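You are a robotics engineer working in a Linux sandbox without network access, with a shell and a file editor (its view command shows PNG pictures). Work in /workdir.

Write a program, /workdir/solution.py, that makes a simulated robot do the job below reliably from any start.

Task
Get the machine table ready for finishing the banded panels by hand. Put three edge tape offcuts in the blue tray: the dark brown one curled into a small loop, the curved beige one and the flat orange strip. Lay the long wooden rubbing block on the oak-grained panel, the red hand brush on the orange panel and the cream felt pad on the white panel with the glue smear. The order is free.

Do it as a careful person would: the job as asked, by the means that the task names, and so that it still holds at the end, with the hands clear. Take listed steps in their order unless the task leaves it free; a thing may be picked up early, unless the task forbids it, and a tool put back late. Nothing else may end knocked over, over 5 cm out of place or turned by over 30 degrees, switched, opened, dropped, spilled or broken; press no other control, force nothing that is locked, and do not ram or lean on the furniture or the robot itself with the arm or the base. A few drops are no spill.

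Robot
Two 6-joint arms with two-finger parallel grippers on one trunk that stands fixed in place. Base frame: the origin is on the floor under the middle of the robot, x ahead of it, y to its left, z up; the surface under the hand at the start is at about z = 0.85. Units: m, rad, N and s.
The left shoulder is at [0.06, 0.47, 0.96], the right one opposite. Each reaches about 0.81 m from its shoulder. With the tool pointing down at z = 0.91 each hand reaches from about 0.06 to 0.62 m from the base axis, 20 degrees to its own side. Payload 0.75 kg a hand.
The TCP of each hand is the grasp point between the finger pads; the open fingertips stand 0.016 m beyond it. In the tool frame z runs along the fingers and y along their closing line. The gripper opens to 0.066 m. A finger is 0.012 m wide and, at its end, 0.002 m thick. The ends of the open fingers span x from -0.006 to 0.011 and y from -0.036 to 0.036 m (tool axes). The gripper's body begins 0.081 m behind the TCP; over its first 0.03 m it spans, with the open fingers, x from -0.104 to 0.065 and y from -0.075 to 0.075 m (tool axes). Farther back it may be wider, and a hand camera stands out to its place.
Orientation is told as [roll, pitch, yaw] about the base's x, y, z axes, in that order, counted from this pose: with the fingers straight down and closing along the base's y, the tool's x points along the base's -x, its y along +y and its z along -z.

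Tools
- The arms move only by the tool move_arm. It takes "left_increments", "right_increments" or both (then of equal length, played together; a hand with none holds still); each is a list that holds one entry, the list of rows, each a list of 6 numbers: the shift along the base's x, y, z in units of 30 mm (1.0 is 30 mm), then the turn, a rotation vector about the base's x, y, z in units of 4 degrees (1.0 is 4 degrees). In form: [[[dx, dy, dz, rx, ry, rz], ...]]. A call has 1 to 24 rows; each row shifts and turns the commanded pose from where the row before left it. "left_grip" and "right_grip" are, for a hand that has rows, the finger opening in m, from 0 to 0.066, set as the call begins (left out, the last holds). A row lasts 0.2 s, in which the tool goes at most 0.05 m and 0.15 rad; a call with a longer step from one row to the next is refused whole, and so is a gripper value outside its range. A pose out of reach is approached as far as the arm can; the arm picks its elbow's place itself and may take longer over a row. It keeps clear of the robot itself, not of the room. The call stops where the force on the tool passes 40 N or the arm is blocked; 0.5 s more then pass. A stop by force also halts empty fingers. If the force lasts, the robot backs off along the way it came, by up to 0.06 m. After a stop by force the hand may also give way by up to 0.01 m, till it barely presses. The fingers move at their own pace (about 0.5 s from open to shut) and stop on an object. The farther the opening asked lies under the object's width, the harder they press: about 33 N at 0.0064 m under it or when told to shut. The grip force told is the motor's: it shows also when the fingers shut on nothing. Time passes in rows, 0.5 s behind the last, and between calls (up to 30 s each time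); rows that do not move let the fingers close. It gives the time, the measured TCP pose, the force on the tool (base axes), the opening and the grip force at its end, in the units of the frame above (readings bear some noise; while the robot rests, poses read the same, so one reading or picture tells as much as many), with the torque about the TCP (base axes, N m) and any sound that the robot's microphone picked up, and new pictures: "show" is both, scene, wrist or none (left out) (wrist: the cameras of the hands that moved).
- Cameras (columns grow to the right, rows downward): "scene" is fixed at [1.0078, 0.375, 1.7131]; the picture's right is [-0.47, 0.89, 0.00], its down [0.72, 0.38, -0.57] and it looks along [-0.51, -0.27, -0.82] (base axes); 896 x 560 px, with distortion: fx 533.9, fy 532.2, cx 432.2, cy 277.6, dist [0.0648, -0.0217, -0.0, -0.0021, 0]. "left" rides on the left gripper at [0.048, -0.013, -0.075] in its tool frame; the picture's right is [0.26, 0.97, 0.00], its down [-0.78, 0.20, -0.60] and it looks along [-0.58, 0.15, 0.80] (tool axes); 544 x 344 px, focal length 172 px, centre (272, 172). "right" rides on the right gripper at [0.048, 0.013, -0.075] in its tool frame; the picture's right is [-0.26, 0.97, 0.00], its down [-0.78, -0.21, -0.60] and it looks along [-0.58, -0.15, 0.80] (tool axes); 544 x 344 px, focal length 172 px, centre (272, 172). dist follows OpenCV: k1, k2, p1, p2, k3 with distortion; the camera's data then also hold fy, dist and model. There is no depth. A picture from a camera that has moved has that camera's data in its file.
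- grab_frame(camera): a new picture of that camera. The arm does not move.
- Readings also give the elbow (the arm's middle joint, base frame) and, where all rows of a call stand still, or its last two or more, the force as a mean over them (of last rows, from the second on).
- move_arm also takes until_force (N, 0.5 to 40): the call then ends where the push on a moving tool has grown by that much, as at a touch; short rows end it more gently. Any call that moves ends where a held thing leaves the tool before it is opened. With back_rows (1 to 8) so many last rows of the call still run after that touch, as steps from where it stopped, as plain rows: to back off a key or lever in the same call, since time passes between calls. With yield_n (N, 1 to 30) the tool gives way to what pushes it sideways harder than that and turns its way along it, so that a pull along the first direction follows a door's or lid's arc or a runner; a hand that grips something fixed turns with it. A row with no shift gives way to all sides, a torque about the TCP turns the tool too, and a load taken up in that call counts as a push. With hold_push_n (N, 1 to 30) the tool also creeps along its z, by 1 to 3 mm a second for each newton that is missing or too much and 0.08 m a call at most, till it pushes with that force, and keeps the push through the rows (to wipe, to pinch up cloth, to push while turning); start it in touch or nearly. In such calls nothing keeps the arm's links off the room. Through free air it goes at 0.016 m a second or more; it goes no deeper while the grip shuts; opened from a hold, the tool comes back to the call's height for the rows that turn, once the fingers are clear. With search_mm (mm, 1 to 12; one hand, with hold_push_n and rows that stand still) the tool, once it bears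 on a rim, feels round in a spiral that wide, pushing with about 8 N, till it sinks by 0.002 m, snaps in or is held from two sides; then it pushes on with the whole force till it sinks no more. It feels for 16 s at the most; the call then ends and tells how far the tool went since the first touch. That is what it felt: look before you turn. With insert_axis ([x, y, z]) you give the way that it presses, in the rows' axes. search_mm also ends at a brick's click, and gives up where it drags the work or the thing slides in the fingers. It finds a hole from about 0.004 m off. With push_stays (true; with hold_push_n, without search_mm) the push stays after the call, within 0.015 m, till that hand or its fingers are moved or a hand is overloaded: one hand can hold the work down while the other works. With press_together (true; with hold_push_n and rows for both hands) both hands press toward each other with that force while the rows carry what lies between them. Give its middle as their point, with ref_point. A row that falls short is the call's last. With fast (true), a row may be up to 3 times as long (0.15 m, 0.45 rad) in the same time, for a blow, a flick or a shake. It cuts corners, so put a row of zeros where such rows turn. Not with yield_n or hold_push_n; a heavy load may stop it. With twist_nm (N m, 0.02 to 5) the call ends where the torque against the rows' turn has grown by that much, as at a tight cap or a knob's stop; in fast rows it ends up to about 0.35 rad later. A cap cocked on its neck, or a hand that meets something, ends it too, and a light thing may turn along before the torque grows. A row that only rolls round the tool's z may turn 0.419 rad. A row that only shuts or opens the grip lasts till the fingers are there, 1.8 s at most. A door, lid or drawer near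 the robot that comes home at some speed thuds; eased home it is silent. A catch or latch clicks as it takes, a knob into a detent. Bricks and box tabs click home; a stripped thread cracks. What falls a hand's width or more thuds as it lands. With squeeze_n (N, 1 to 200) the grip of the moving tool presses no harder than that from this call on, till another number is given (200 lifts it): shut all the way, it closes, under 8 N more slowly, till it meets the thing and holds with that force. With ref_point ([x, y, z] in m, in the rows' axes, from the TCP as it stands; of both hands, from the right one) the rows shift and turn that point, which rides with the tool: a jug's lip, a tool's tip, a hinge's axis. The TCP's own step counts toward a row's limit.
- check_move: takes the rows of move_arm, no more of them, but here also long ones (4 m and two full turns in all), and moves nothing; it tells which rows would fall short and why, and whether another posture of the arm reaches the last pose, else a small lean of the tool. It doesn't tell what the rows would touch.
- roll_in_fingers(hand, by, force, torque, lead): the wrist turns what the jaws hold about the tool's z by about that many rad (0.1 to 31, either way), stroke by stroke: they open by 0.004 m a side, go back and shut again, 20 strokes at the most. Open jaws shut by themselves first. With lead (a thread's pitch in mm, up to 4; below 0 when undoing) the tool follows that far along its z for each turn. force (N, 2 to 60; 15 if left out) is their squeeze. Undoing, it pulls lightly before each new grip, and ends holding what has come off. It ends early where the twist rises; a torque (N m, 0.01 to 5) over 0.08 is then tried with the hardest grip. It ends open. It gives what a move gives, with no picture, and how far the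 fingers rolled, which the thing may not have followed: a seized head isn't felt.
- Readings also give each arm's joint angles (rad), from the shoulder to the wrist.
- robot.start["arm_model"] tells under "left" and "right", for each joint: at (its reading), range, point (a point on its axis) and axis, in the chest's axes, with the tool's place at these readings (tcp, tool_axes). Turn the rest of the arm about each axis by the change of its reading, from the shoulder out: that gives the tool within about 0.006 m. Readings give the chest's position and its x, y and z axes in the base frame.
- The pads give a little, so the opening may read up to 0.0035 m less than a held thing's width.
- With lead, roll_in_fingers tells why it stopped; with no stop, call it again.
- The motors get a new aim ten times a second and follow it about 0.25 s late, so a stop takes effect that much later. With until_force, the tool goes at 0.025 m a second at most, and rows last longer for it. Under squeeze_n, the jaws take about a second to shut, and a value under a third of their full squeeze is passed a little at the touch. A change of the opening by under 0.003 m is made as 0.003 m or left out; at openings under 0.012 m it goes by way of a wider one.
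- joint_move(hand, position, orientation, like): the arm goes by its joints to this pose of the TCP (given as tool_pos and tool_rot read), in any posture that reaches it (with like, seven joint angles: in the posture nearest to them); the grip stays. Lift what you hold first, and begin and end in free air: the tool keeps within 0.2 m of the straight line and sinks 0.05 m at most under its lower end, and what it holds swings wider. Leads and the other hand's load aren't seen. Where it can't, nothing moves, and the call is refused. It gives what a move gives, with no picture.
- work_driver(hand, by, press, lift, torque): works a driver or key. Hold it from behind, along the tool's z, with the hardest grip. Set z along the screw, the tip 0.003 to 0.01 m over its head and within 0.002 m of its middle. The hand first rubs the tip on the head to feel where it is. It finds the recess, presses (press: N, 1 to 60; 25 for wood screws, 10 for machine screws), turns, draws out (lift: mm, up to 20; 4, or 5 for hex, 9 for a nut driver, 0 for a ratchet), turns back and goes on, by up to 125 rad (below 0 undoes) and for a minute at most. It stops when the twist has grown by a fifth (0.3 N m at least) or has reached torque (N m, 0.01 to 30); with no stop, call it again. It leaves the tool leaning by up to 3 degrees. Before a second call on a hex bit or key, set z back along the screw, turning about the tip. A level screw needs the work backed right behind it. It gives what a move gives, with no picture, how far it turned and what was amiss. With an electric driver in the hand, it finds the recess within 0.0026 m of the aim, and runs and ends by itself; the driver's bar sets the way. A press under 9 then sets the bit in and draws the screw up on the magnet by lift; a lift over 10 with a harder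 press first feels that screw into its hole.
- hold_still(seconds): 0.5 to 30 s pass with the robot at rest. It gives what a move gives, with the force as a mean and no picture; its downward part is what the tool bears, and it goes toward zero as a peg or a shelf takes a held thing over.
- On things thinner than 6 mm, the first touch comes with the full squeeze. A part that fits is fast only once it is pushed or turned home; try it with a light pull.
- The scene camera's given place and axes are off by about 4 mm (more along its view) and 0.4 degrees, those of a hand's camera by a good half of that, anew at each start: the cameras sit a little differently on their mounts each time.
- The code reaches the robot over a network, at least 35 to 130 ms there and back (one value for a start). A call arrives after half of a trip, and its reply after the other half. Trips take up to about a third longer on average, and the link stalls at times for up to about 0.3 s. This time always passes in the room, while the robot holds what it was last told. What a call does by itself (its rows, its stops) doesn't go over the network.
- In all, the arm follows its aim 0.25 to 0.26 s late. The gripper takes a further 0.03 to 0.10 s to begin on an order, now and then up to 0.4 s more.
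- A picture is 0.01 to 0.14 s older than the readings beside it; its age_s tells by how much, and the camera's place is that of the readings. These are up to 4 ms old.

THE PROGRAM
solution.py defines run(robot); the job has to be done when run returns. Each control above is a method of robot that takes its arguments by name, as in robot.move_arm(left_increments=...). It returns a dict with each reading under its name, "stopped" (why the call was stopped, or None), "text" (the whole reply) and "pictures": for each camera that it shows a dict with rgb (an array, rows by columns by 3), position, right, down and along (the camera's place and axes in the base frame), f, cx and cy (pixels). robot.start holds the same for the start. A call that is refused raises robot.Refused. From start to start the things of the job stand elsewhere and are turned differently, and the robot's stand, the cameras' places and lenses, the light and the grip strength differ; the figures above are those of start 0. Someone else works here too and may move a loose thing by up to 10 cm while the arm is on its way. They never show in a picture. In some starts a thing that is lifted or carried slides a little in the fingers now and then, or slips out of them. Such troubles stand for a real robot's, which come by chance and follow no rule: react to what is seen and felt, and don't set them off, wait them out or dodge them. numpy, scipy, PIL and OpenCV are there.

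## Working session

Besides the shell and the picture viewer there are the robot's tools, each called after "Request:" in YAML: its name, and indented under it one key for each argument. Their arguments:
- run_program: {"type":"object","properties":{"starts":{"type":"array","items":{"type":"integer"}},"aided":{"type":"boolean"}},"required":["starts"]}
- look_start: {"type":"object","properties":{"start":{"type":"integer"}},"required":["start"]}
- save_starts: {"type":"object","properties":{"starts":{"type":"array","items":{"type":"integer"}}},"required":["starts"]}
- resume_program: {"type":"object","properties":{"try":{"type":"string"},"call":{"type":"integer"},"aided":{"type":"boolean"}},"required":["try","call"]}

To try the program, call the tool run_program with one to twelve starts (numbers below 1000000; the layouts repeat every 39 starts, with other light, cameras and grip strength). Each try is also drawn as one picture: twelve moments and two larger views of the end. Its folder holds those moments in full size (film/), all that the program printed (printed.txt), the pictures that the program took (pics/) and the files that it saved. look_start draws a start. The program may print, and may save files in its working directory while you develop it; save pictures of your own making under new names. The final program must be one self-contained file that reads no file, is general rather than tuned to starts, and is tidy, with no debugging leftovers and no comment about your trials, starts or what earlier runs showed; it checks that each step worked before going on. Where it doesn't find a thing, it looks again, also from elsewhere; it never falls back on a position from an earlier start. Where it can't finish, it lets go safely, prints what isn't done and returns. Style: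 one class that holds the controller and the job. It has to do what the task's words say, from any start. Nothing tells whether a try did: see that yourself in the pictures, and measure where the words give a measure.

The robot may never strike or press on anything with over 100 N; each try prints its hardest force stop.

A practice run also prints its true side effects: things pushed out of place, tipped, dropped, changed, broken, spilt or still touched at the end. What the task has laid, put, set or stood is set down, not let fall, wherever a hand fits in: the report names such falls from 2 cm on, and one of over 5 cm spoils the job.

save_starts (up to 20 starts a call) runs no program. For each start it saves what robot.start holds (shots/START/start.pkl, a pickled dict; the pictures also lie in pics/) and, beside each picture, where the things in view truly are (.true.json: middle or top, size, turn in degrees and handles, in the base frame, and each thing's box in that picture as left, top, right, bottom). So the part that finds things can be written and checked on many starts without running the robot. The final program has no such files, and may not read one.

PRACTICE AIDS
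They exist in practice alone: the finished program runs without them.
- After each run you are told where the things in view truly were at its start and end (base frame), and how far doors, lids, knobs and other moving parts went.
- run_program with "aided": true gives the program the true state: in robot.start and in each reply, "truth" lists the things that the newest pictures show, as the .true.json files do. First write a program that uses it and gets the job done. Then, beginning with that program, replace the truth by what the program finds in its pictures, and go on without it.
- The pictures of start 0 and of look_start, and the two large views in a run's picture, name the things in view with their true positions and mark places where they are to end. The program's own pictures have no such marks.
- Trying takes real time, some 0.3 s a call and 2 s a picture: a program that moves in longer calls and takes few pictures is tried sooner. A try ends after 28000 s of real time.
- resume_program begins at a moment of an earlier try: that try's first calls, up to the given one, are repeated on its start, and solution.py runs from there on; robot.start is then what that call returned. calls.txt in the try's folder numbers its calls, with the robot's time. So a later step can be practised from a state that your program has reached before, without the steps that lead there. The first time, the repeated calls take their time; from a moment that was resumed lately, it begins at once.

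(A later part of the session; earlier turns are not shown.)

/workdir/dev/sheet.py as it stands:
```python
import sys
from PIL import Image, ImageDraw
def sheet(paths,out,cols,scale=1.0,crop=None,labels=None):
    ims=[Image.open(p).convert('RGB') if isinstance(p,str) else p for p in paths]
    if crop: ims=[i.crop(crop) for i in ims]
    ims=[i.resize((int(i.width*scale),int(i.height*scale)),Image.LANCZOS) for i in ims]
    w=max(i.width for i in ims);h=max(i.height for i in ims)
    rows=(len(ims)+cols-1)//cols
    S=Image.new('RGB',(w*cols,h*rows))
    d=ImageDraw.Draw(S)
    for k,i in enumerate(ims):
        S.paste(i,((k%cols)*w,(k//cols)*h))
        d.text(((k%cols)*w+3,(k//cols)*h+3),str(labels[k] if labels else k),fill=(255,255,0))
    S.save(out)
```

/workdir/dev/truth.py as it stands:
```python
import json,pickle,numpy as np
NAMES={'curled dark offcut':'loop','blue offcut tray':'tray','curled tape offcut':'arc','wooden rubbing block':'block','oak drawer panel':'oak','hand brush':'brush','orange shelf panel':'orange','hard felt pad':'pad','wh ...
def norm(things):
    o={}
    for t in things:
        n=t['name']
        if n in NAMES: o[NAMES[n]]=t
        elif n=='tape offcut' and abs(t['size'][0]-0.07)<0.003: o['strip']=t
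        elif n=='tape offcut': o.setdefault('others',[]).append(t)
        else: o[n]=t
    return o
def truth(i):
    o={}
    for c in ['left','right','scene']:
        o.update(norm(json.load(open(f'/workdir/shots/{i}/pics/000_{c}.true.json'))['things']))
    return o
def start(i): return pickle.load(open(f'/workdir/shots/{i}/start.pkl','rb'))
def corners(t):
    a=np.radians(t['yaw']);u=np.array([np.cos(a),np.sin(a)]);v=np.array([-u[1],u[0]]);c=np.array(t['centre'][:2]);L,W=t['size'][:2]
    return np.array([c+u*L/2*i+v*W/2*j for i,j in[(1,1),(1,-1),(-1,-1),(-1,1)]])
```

```bash
cd /workdir; ls runs runs/*/ runs/*/pics runs/*/film; cut -c1-260 runs/003_start0/printed.txt; head -5 runs/003_start0/calls.txt
```

```text
runs:
003_start0

runs/003_start0/:
calls.txt
film
film.png
pics
printed.txt
solution.py
test.txt

runs/003_start0/film:
00_0s.png
01_3s.png
02_9s.png
03_14s.png
04_19s.png
05_25s.png
06_35s.png
07_40s.png
08_42s.png
09_42s.png
10_48s.png
11_51s.png

runs/003_start0/pics:
000_left.json
000_left.png
000_right.json
000_right.png
000_scene.json
000_scene.png
003_right.json
003_right.png
003_scene.json
003_scene.png
006_right.json
006_right.png
051_right.json
051_right.png
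053_right.json
053_right.png
053_scene.json
053_scene.png
055_scene.json
055_scene.png
056_right.json
056_right.png
057_right.json
057_right.png
058_right.json
058_right.png
059_right.json
059_right.png
061_right.json
061_right.png
062_right.json
062_right.png
/workdir/runs/003_start0 ['.link', 'solution.py', 'printed.txt', 'pics'] True 3.13.15 (main, Aug  5 2026, 12:25:43) [GCC 15.3.0] 2
['Refused', 'start']
[{'name': 'curled dark offcut', 'centre': [0.299, 0.152, 0.859], 'size': [0.098, 0.054, 0.018], 'yaw': -147.0, 'tilt': 0, 'foot_top_z': [0.85, 0.868]}, {'name': 'blue offcut tray', 'centre': [0.42, -0.04, 0.872], 'size': [0.17, 0.12, 0.045], 'yaw': 90.0, 'tilt
start 0.0 [0.3048, -0.1809, 1.0818] [-0.009, 0.005, 0.0] [-0.7, 0.0, 0.7] 0.066 None
zero 0.8 [0.3048, -0.1809, 1.0818] [-0.009, 0.005, 0.0] [-1.4, -1.8, -2.3] 0.066 None
zero 1.6 [0.3048, -0.1809, 1.0819] [-0.009, 0.005, 0.0] [-2.4, -2.0, -1.7] 0.066 None
clock: 1.6
left_tool_pos: [0.2737, 0.0965, 1.0805]
left_tool_rot: [0.014, 0.007, 0.0]
left_contact_force: [-5.5, 8.2, -7.3]
left_mean force: [-4.82, 8.93, -6.99]
left_moment: [-0.32, -0.22, 0.06]
left_width: 0.066
left_finger_force: 0.1
left_joint angles: [1.051, 0.269, 0.0, 1.145, 0.0, 1.744, 1.049]
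left_elbow: [0.1279, 0.3511, 1.233]
right_tool_pos: [0.3048, -0.1809, 1.0819]
right_tool_rot: [-0.009, 0.005, 0.0]
right_contact_force: [-2.4, -2.0, -1.7]
right_mean force: [-2.04, -1.76, -2.0]
right_moment: [-0.02, -0.09, 0.0]
right_width: 0.066
right_finger_force: 0.1
right_joint angles: [0.867, 0.075, 0.0, 1.405, 0.0, 1.67, 0.867]
right_elbow: [0.113, -0.407, 1.2551]
right joints allow a turn about the tool's z of: [2.094, -3.84]
chest position: [-0.0002, -0.0002, 0.96]
chest axes: [[1.0, 0.0, 0.0], [0.0, 1.0, 0.0], [0.0, 0.0, 1.0]]
['stopped', 'text', 'clock', 'left_tool_pos', 'left_tool_rot', 'left_contact_force', 'left_mean force', 'left_moment', 'left_width', 'left_finger_force', 'left_joint angles', 'left_elbow', 'right_tool_pos', 'right_tool_rot', 'right_contact_force', 'right_mean 
x+150 3.2 [0.4532, -0.1812, 1.0821] [-0.003, 0.005, 0.0] [-18.7, -12.9, -11.9] 0.066 None
clock: 3.2
left_tool_pos: [0.2738, 0.0964, 1.0807]
left_tool_rot: [0.014, 0.007, 0.0]
left_contact_force: [-4.5, 6.9, -5.5]
left_moment: [-0.24, -0.21, -0.02]
left_width: 0.066
left_finger_force: 0.1
left_joint angles: [1.051, 0.269, 0.0, 1.143, 0.0, 1.744, 1.049]
left_elbow: [0.1279, 0.3511, 1.233]
right_tool_pos: [0.4532, -0.1812, 1.0821]
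right_tool_rot: [-0.003, 0.005, 0.0]
right_contact_force: [-18.7, -12.9, -11.9]
right_moment: [0.08, -0.27, -0.07]
right_width: 0.066
right_finger_force: 0.0
right_joint angles: [0.634, 0.536, 0.0, 0.716, 0.002, 1.897, 0.634]
right_elbow: [0.2248, -0.349, 1.1881]
right joints allow a turn about the tool's z of: [2.269, -3.665]
chest position: [-0.0002, -0.0002, 0.96]
chest axes: [[1.0, 0.0, 0.0], [0.0, 1.0, 0.0], [0.0, 0.0, 1.0]]
zero 4.1 [0.4545, -0.1811, 1.0814] [-0.003, 0.005, 0.0] [-19.5, -13.2, -13.0] 0.066 None
zero 4.9 [0.4546, -0.1811, 1.0815] [-0.003, 0.005, 0.0] [-17.8, -13.2, -11.6] 0.066 None
z-90 6.2 [0.4551, -0.1813, 0.9773] [-0.022, 0.033, -0.004] [17.1, 13.6, 2.5] 0.066 None
zero 7.0 [0.4552, -0.1812, 0.9767] [-0.021, 0.031, -0.003] [17.9, 13.4, 3.4] 0.066 None
zero 7.8 [0.4552, -0.1813, 0.9768] [-0.021, 0.031, -0.003] [17.8, 13.1, 2.9] 0.066 None
y+3 8.6 [0.4546, -0.1806, 0.9769] [-0.021, 0.031, -0.002] [7.2, 4.7, -1.7] 0.066 None
y+3 9.5 [0.4546, -0.1779, 0.979] [-0.018, 0.026, -0.002] [-0.9, -2.6, -5.2] 0.066 None
y+3 10.3 [0.4541, -0.1742, 0.9834] [-0.012, 0.019, 0.0] [-10.1, -7.2, -7.8] 0.066 None
y+3 11.1 [0.4545, -0.1719, 0.9865] [-0.007, 0.012, 0.0] [-12.4, -10.5, -6.9] 0.066 None
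y+3 12.0 [0.4538, -0.1691, 0.9896] [-0.005, 0.009, 0.0] [-14.9, -11.6, -5.9] 0.066 None
y+3 12.9 [0.4543, -0.1665, 0.9916] [-0.002, 0.007, -0.002] [-15.8, -13.5, -6.8] 0.066 None
y-3 13.7 [0.4543, -0.1661, 0.9915] [-0.002, 0.005, -0.002] [3.1, 2.5, 3.1] 0.066 None
y-3 14.5 [0.4537, -0.1684, 0.9886] [-0.009, 0.014, 0.0] [8.6, 7.2, 5.7] 0.066 None
y-3 15.3 [0.4533, -0.1707, 0.9845] [-0.012, 0.019, 0.0] [11.8, 10.3, 5.3] 0.066 None
y-3 16.3 [0.4531, -0.1739, 0.9808] [-0.017, 0.026, 0.002] [15.1, 12.2, 4.4] 0.066 None
y-3 17.1 [0.4538, -0.1771, 0.9772] [-0.021, 0.031, 0.0] [18.7, 14.3, 4.7] 0.066 None
y-3 17.9 [0.4539, -0.1794, 0.9768] [-0.021, 0.031, 0.0] [17.8, 14.2, 4.2] 0.066 None
z+3 18.8 [0.4543, -0.1803, 0.9772] [-0.021, 0.031, 0.0] [8.4, 6.2, -3.6] 0.066 None
z+3 19.6 [0.4532, -0.1813, 0.9787] [-0.024, 0.037, 0.0] [-0.6, 0.6, -8.3] 0.066 None
z+3 20.4 [0.4533, -0.1813, 0.9824] [-0.024, 0.037, 0.0] [-1.2, 0.2, -7.3] 0.066 None
z+3 21.2 [0.4532, -0.1813, 0.9844] [-0.024, 0.037, 0.0] [-1.3, 0.6, -7.7] 0.066 None
z+3 22.1 [0.4536, -0.181, 0.9887] [-0.023, 0.035, 0.0] [-1.4, -0.3, -8.0] 0.066 None
z+3 22.9 [0.4536, -0.1811, 0.9915] [-0.023, 0.035, 0.0] [-1.5, -0.2, -8.6] 0.066 None
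z-3 23.7 [0.454, -0.1809, 0.9918] [-0.021, 0.033, 0.0] [14.7, 11.5, 3.3] 0.066 None
z-3 24.5 [0.4549, -0.1805, 0.9909] [-0.017, 0.028, 0.0] [16.6, 13.0, 5.1] 0.066 None
z-3 25.4 [0.4548, -0.1806, 0.9882] [-0.019, 0.029, -0.002] [17.4, 13.5, 4.4] 0.066 None
z-3 26.3 [0.4546, -0.1809, 0.985] [-0.019, 0.029, -0.002] [15.1, 11.6, 4.0] 0.066 None
z-3 27.1 [0.4543, -0.1809, 0.9822] [-0.018, 0.028, -0.002] [16.9, 12.9, 4.6] 0.066 None
z-3 27.9 [0.4544, -0.1808, 0.9796] [-0.018, 0.028, -0.002] [16.6, 12.6, 4.6] 0.066 None
x+3 28.7 [0.4556, -0.1812, 0.9803] [-0.016, 0.026, 0.0] [-7.5, -4.2, -6.5] 0.066 None
x+3 29.6 [0.4583, -0.1811, 0.9849] [-0.01, 0.017, 0.0] [-12.3, -8.2, -6.7] 0.066 None
x+3 30.4 [0.461, -0.181, 0.9894] [-0.004, 0.008, 0.0] [-15.2, -9.9, -6.8] 0.066 None
x+3 31.2 [0.4636, -0.1812, 0.9915] [-0.002, 0.007, 0.002] [-18.0, -12.7, -7.0] 0.066 None
x+3 32.0 [0.4672, -0.1817, 0.9919] [-0.002, 0.007, 0.002] [-18.8, -12.2, -6.6] 0.066 None
x+3 32.9 [0.4696, -0.181, 0.9911] [-0.002, 0.007, 0.002] [-18.1, -11.3, -6.1] 0.066 None
x-3 33.7 [0.4691, -0.1817, 0.9894] [-0.005, 0.01, 0.002] [7.6, 5.9, 5.0] 0.066 None
x-3 34.5 [0.4676, -0.1824, 0.986] [-0.009, 0.018, 0.0] [12.7, 7.4, 4.7] 0.066 None
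x-3 35.3 [0.4646, -0.1824, 0.9808] [-0.016, 0.026, 0.0] [16.1, 10.7, 4.4] 0.066 None
x-3 36.2 [0.4624, -0.182, 0.9772] [-0.019, 0.032, 0.0] [19.7, 14.2, 4.1] 0.066 None
x-3 37.0 [0.4592, -0.1825, 0.9764] [-0.021, 0.033, -0.002] [20.4, 13.8, 4.6] 0.066 None
x-3 37.8 [0.4564, -0.1827, 0.977] [-0.021, 0.033, -0.002] [19.9, 12.9, 4.6] 0.066 None
yaw60 40.5 [0.455, -0.1811, 0.977] [0.025, 0.033, 1.04] [12.5, 9.4, 0.4] 0.066 None
pitch-20 42.1 [0.4551, -0.1819, 0.9783] [-0.279, -0.136, 1.072] [15.0, 11.3, 1.7] 0.066 None
{'stopped': None, 'text': 'right hand would fall short: row 1 (row 1: the arm is stretched; short by 0.143 m and 0.0 rad; no clear posture reaches the last pose from here)', 'right hand would fall short': 'row 1 (row 1: the arm is stretched; short by 0.143 m a
{'stopped': None, 'text': 'taken', 'taken': ''}
grip 43.8 [0.455, -0.1822, 0.9779] [-0.281, -0.136, 1.071] [13.4, 10.6, 0.8] 0.0499 None
0.1
grip 45.2 [0.4548, -0.1822, 0.978] [-0.281, -0.136, 1.07] [13.7, 11.9, 1.7] 0.04 None
0.1
grip 46.7 [0.4547, -0.1822, 0.9782] [-0.281, -0.136, 1.07] [8.2, 6.4, -1.2] 0.0301 None
0.1
grip 48.1 [0.4546, -0.1822, 0.9784] [-0.281, -0.138, 1.07] [9.3, 6.3, -0.5] 0.0201 None
0.1
grip 49.3 [0.4545, -0.1825, 0.9789] [-0.281, -0.138, 1.068] [8.2, 5.4, -1.3] 0.0099 None
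0.0
grip 50.8 [0.4544, -0.1825, 0.9791] [-0.281, -0.138, 1.068] [8.6, 5.7, -1.0] 0.0 None
25.4
1 0.8 s move_arm
2 1.6 s move_arm
3 3.2 s move_arm
4 4.1 s move_arm
5 4.9 s move_arm
```

```bash
cd /workdir; python3 -c "
import sys; sys.path.insert(0,'dev')
from sheet import sheet
d='runs/003_start0/pics/'
sheet([d+x+'.png' for x in ('006_right','051_right','053_right','057_right','059_right','062_right')],'view/w.png',2,1.5)
from PIL import Image
Image.open(d+'053_scene.png').crop((150,0,600,330)).resize((1350,990),Image.LANCZOS).save('view/a.png')
"; cat runs/003_start0/pics/053_right.json
```

```text
{"position": [0.3988, -0.2163, 1.0405], "right": [-0.6767, 0.6997, -0.2289], "down": [0.3566, 0.5836, 0.7295], "along": [0.644, 0.4121, -0.6444], "f": 172.3, "cx": 272.0, "cy": 172.0, "age_s": 0.032}
```

View /workdir/view/w.png

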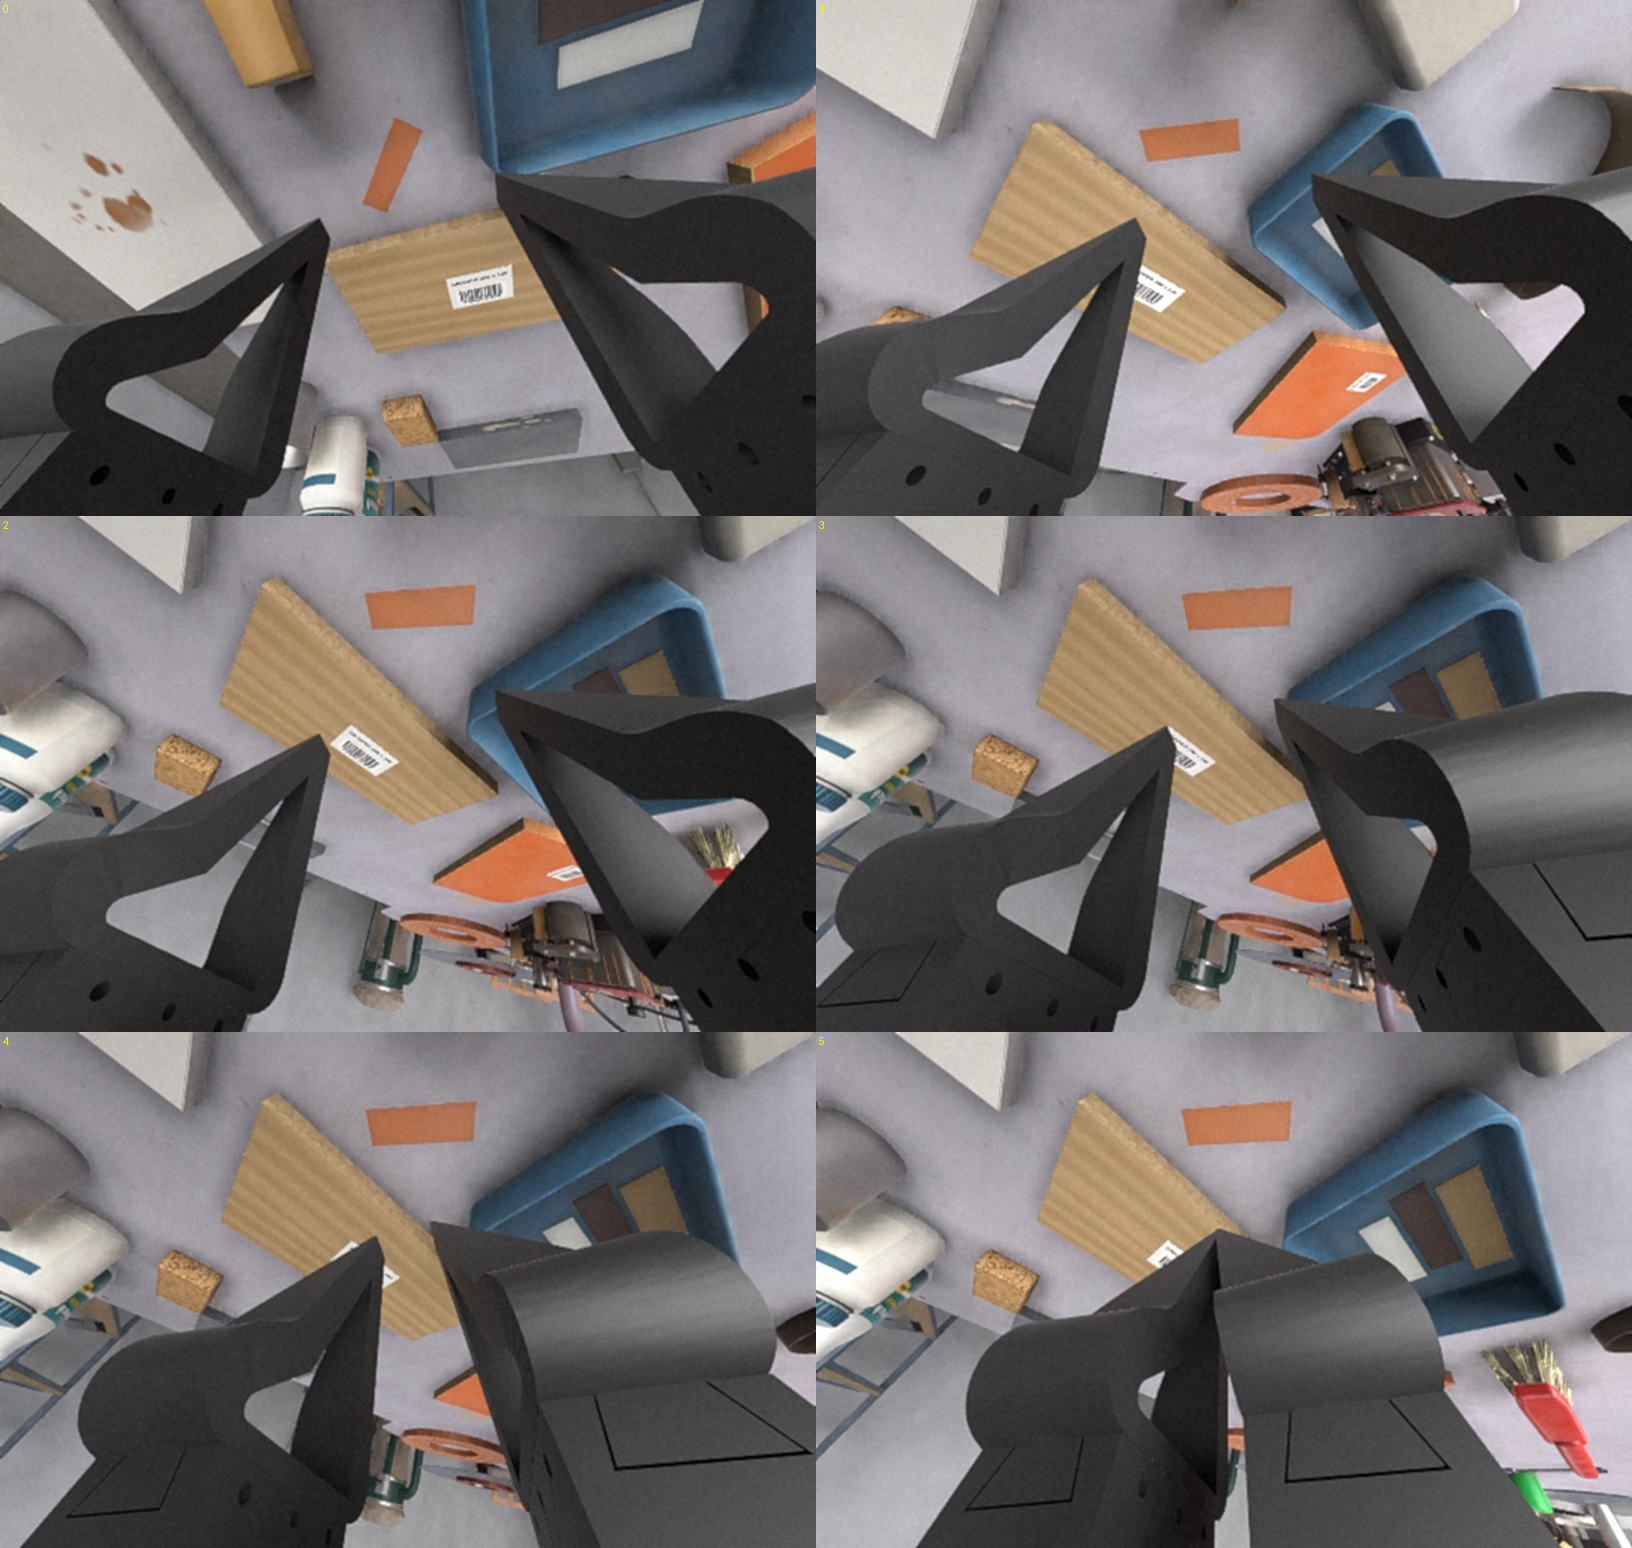

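View /workdir/view/a.png

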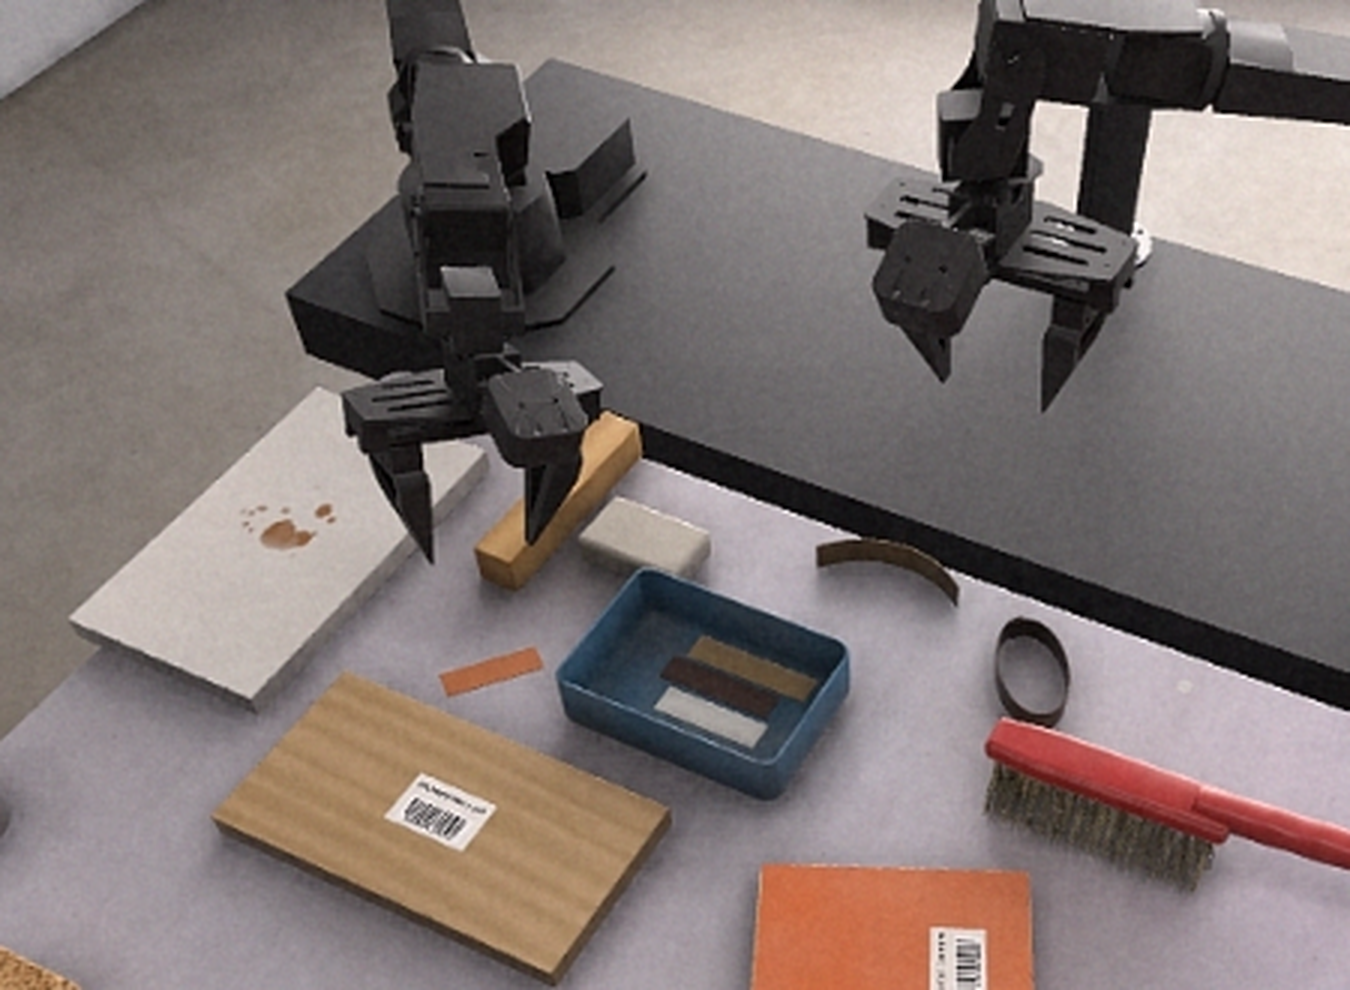

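```bash
cd /workdir; cat > dev/base.py <<'E'
import numpy as np, pickle, os
from scipy.spatial.transform import Rotation as Rot
DOWN=np.diag([-1.,1.,-1.])
def rpy(r): return Rot.from_euler('xyz',r).as_matrix()@DOWN
def tool(yaw,tilt=0.,roll=0.):
    return Rot.from_euler('z',yaw).as_matrix()@Rot.from_euler('y',-tilt).as_matrix()@Rot.from_euler('x',roll).as_matrix()@DOWN
class Ctl:
    def __init__(s,robot):
        s.robot=robot; s.r=robot.start; s.n=0
        s.cmd={h:s.pose(h) for h in('left','right')}
    def pose(s,h): return np.array(s.r[h+'_tool_pos']),rpy(s.r[h+'_tool_rot'])
    def move(s,h,p=None,R=None,step=0.035,turn=0.14,grip=None,still=0,**kw):
        p0,R0=s.cmd[h]
        p=p0 if p is None else np.array(p,float); R=R0 if R is None else R
        w=Rot.from_matrix(R@R0.T).as_rotvec(); d=p-p0
        n=max(1,int(np.ceil(max(np.linalg.norm(d)/step,np.linalg.norm(w)/turn))))
        rows=[list(np.r_[d/n/0.03,np.degrees(w)/n/4])]*n+[[0]*6]*still
        show=kw.pop('show',None)
        for i in range(0,len(rows),24):
            a=dict(kw); a[h+'_increments']=[[[float(x) for x in r] for r in rows[i:i+24]]]
            if grip is not None: a[h+'_grip']=grip
            if show and i+24>=len(rows): a['show']=show
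            s.r=s.robot.move_arm(**a)
            if s.r['stopped']: break
        s.cmd[h]=(p,R)
        if s.r['stopped']:
            print('STOP',s.r['stopped']); s.cmd[h]=s.pose(h)
        if show: s.save(h)
        return s.r
    def save(s,h):
        pickle.dump(dict(s.r,hand=h,cmd=s.cmd[h]),open(f'shot{s.n:03d}.pkl','wb')); s.n+=1
    def pr(s,tag,h):
        r=s.r; print(tag,r['clock'],'cmd',np.round(s.cmd[h][0],4),r[h+'_tool_pos'],r[h+'_tool_rot'],r[h+'_contact_force'],r[h+'_width'],r[h+'_finger_force'],r['stopped'])
E
cat > solution.py <<'E'
import sys; sys.path.insert(0,'/workdir/dev')
import numpy as np
from base import *
from truth import norm
def run(robot):
    c=Ctl(robot); T=norm(robot.start['truth']); D=np.radians
    print(robot.start['truth'])
    for h,n,z,yaws in (('right','pad',0.96,(0,80)),('right','block',0.96,(0,70)),('right','strip',0.94,(-40,50,120)),('right','white',0.96,(0,)),('right','tray',0.98,(0,60)),('right',None,0,0),
        ('left','arc',0.93,(0,-60,-120)),('left','loop',0.93,(0,-60,-120)),('left','brush',1.0,(0,-60,-120,60)),('left','tray',0.98,(-30,))):
        if n is None:
            c.move(h,[0.25,-0.45,1.1],tool(0)); continue
        for y in yaws:
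            p=np.array(T[n]['centre']); p[2]=z
            if n=='brush' and y==60: p[2]=1.05
            c.move(h,p+[0,0,0.04],tool(D(y),0 if n!='tray' else 0.1))
            c.move(h,p,show='both' if y==yaws[0] else 'wrist'); c.pr(n,h)
        c.move(h,[p[0],p[1],1.03])
E
```

```text
(no output)
```

Request:
run_program:
  starts: [4]
  aided: true

```text
start 4: the program ran to its end; ended at 91 s after 52 calls; force stops 0; side effects: none; picture: runs/004_start4/film.png
truly, at the start (base frame, m): curled dark offcut middle [0.309, 0.182, 0.859], turned 153.0 degrees; blue offcut tray middle [0.466, 0.01, 0.872], turned 90.0 degrees; curled tape offcut middle [0.329, 0.038, 0.861], turned -162.0 degrees; wooden rubbing block middle [0.426, -0.21, 0.866], turned 0.0 degrees; oak drawer panel middle [0.636, -0.09, 0.859], turned 90.0 degrees; hand brush middle [0.371, 0.321, 0.889], turned -25.0 degrees; orange shelf panel middle [0.688, 0.227, 0.859], turned 173.0 degrees; hard felt pad middle [0.261, -0.17, 0.862], turned 21.0 degrees; white door panel middle [0.476, -0.34, 0.859], turned 0.0 degrees; tape offcut middle [0.517, -0.143, 0.85], turned 70.0 degrees; tape offcut middle [0.427, 0.023, 0.854], turned 90.0 degrees; tape offcut middle [0.452, 0.011, 0.854], turned 90.0 degrees; tape offcut middle [0.479, 0.019, 0.854], turned 90.0 degrees; tool drawer middle [0.362, -0.197, 0.677], slid to 0.0 (shut 0.0, open 0.34); part label middle [0.636, -0.09, 0.868], turned 90.0 degrees; shelf label middle [0.614, 0.277, 0.868], turned 173.0 degrees
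truly, at the end (base frame, m): curled dark offcut middle [0.309, 0.182, 0.859], turned 153.0 degrees; blue offcut tray middle [0.466, 0.01, 0.872], turned 90.0 degrees; curled tape offcut middle [0.329, 0.038, 0.861], turned -162.0 degrees; wooden rubbing block middle [0.426, -0.21, 0.866], turned 0.0 degrees; oak drawer panel middle [0.636, -0.09, 0.859], turned 90.0 degrees; hand brush middle [0.371, 0.321, 0.889], turned -25.0 degrees; orange shelf panel middle [0.688, 0.227, 0.859], turned 173.0 degrees; hard felt pad middle [0.261, -0.17, 0.862], turned 21.0 degrees; white door panel middle [0.476, -0.34, 0.859], turned 0.0 degrees; tape offcut middle [0.517, -0.143, 0.85], turned 70.0 degrees; tape offcut middle [0.427, 0.023, 0.854], turned 90.0 degrees; tape offcut middle [0.479, 0.019, 0.854], turned 90.0 degrees; tape offcut middle [0.452, 0.011, 0.854], turned 90.0 degrees; part label middle [0.636, -0.09, 0.868], turned 90.0 degrees; shelf label middle [0.614, 0.277, 0.868], turned 173.0 degrees; pressure roller middle [0.63, 0.408, 0.884], turned to 0.0 degrees (shut 0.0, open 360.0)
truly, parts that move: tool drawer slides from 0 (shut) to 340 (open) mm: 0 at the start, 0 to 0 on the way, 0 at the end; spares drawer slides from 0 (shut) to 340 (open) mm: 0 at the start, 0 to 0 on the way, 0 at the end; pressure roller turns from 0 (shut) to 360 (open) degrees: 0 at the start, 0 to 0 on the way, 0 at the end; glue pot lid turns from 0 (shut) to 105 (open) degrees: -0 at the start, -0 to -0 on the way, -0 at the end; glue roller turns from 0 (shut) to 360 (open) degrees: 0 at the start, 0 to 0 on the way, 0 at the end
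 'foot_top_z': [0.868, 0.869]}]
pad 2.2 cmd [ 0.261 -0.17   0.96 ] [0.26, -0.1724, 0.967] [0.007, -0.007, 0.002] [1.8, 4.9, 6.3] 0.0659 0.0 None
pad 5.8 cmd [ 0.261 -0.17   0.96 ] [0.2614, -0.1715, 0.9703] [0.016, -0.007, 1.395] [1.9, 2.2, 7.1] 0.0659 0.1 None
block 10.6 cmd [ 0.426 -0.21   0.96 ] [0.4252, -0.2107, 0.9684] [0.012, -0.007, 0.003] [2.8, 3.1, 6.6] 0.0659 0.0 None
block 13.9 cmd [ 0.426 -0.21   0.96 ] [0.4242, -0.2117, 0.9676] [0.021, -0.004, 1.218] [3.2, 2.1, 6.0] 0.0659 0.1 None
strip 19.5 cmd [ 0.517 -0.143  0.94 ] [0.5166, -0.1452, 0.9204] [-0.028, 0.005, -0.695] [30.7, 20.9, 3.2] 0.0659 0.2 None
strip 23.7 cmd [ 0.517 -0.143  0.94 ] [0.5153, -0.1439, 0.9185] [0.031, 0.042, 0.869] [30.6, 22.1, 3.8] 0.0659 0.1 None
strip 27.2 cmd [ 0.517 -0.143  0.94 ] [0.5152, -0.1453, 0.9183] [0.065, -0.007, 2.023] [29.0, 21.0, 2.7] 0.0659 0.1 None
white 33.3 cmd [ 0.476 -0.34   0.96 ] [0.4735, -0.3411, 0.9129] [0.014, -0.002, -0.066] [3.3, 1.4, 6.5] 0.0659 0.1 None
tray 38.2 cmd [0.466 0.01  0.98 ] [0.4631, -0.0549, 0.9069] [-0.017, -0.059, -0.065] [25.5, 27.1, 2.3] 0.0659 0.0 None
tray 41.4 cmd [0.466 0.01  0.98 ] [0.4622, -0.0533, 0.9125] [0.034, -0.051, 0.977] [24.7, 24.9, 6.1] 0.0659 0.1 None
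arc 48.6 cmd [0.329 0.038 0.93 ] [0.3267, 0.0399, 0.9371] [-0.014, -0.009, 0.0] [1.9, -3.8, 6.0] 0.0659 0.0 None
arc 51.9 cmd [0.329 0.038 0.93 ] [0.3288, 0.0397, 0.9376] [-0.016, -0.002, -1.049] [2.2, -5.2, 6.4] 0.0659 0.0 None
arc 55.0 cmd [0.329 0.038 0.93 ] [0.3293, 0.0392, 0.9373] [-0.024, -0.007, -2.093] [1.6, -4.2, 5.1] 0.0659 0.0 None
loop 60.8 cmd [0.309 0.182 0.93 ] [0.308, 0.1838, 0.9386] [-0.014, -0.007, -0.009] [2.3, -2.5, 6.5] 0.0659 0.0 None
loop 64.0 cmd [0.309 0.182 0.93 ] [0.3092, 0.1834, 0.9399] [-0.016, -0.007, -1.047] [1.7, -3.7, 7.0] 0.0659 0.1 None
loop 67.2 cmd [0.309 0.182 0.93 ] [0.3095, 0.1836, 0.9392] [-0.024, -0.007, -2.089] [2.4, -1.8, 6.5] 0.0659 0.1 None
brush 73.0 cmd [0.371 0.321 1.   ] [0.3717, 0.3225, 1.0063] [-0.014, 0.004, -0.005] [5.7, -2.8, 5.5] 0.0659 0.1 None
brush 76.2 cmd [0.371 0.321 1.   ] [0.3708, 0.3227, 1.0094] [-0.017, -0.003, -1.042] [1.1, -1.3, 6.1] 0.0659 0.0 None
brush 79.4 cmd [0.371 0.321 1.   ] [0.3696, 0.3231, 1.0101] [-0.026, -0.009, -2.089] [1.8, 0.2, 7.2] 0.0659 0.0 None
brush 85.5 cmd [0.371 0.321 1.05 ] [0.3732, 0.3217, 1.0481] [0.014, -0.004, 1.046] [13.7, -7.3, 6.0] 0.0659 0.2 None
tray 90.4 cmd [0.466 0.01  0.98 ] [0.4493, 0.064, 0.9599] [-0.004, -0.052, -0.258] [26.9, -27.2, 5.8] 0.0659 0.0 None
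```

```bash
cd /workdir; python3 -c "
import sys,pickle,glob; sys.path.insert(0,'dev')
from sheet import sheet
from PIL import Image
ims=[]
for f in sorted(glob.glob('runs/004_start4/shot*.pkl')):
    d=pickle.load(open(f,'rb')); ims.append(Image.fromarray(d['pictures'][d['hand']]['rgb']))
k=[0,1,2,3,8,10,11,12,13,14,16,17,18,19,20]
sheet([ims[i] for i in k],'view/w.png',3,1.1,labels=k)
"
```

```text
(no output)
```

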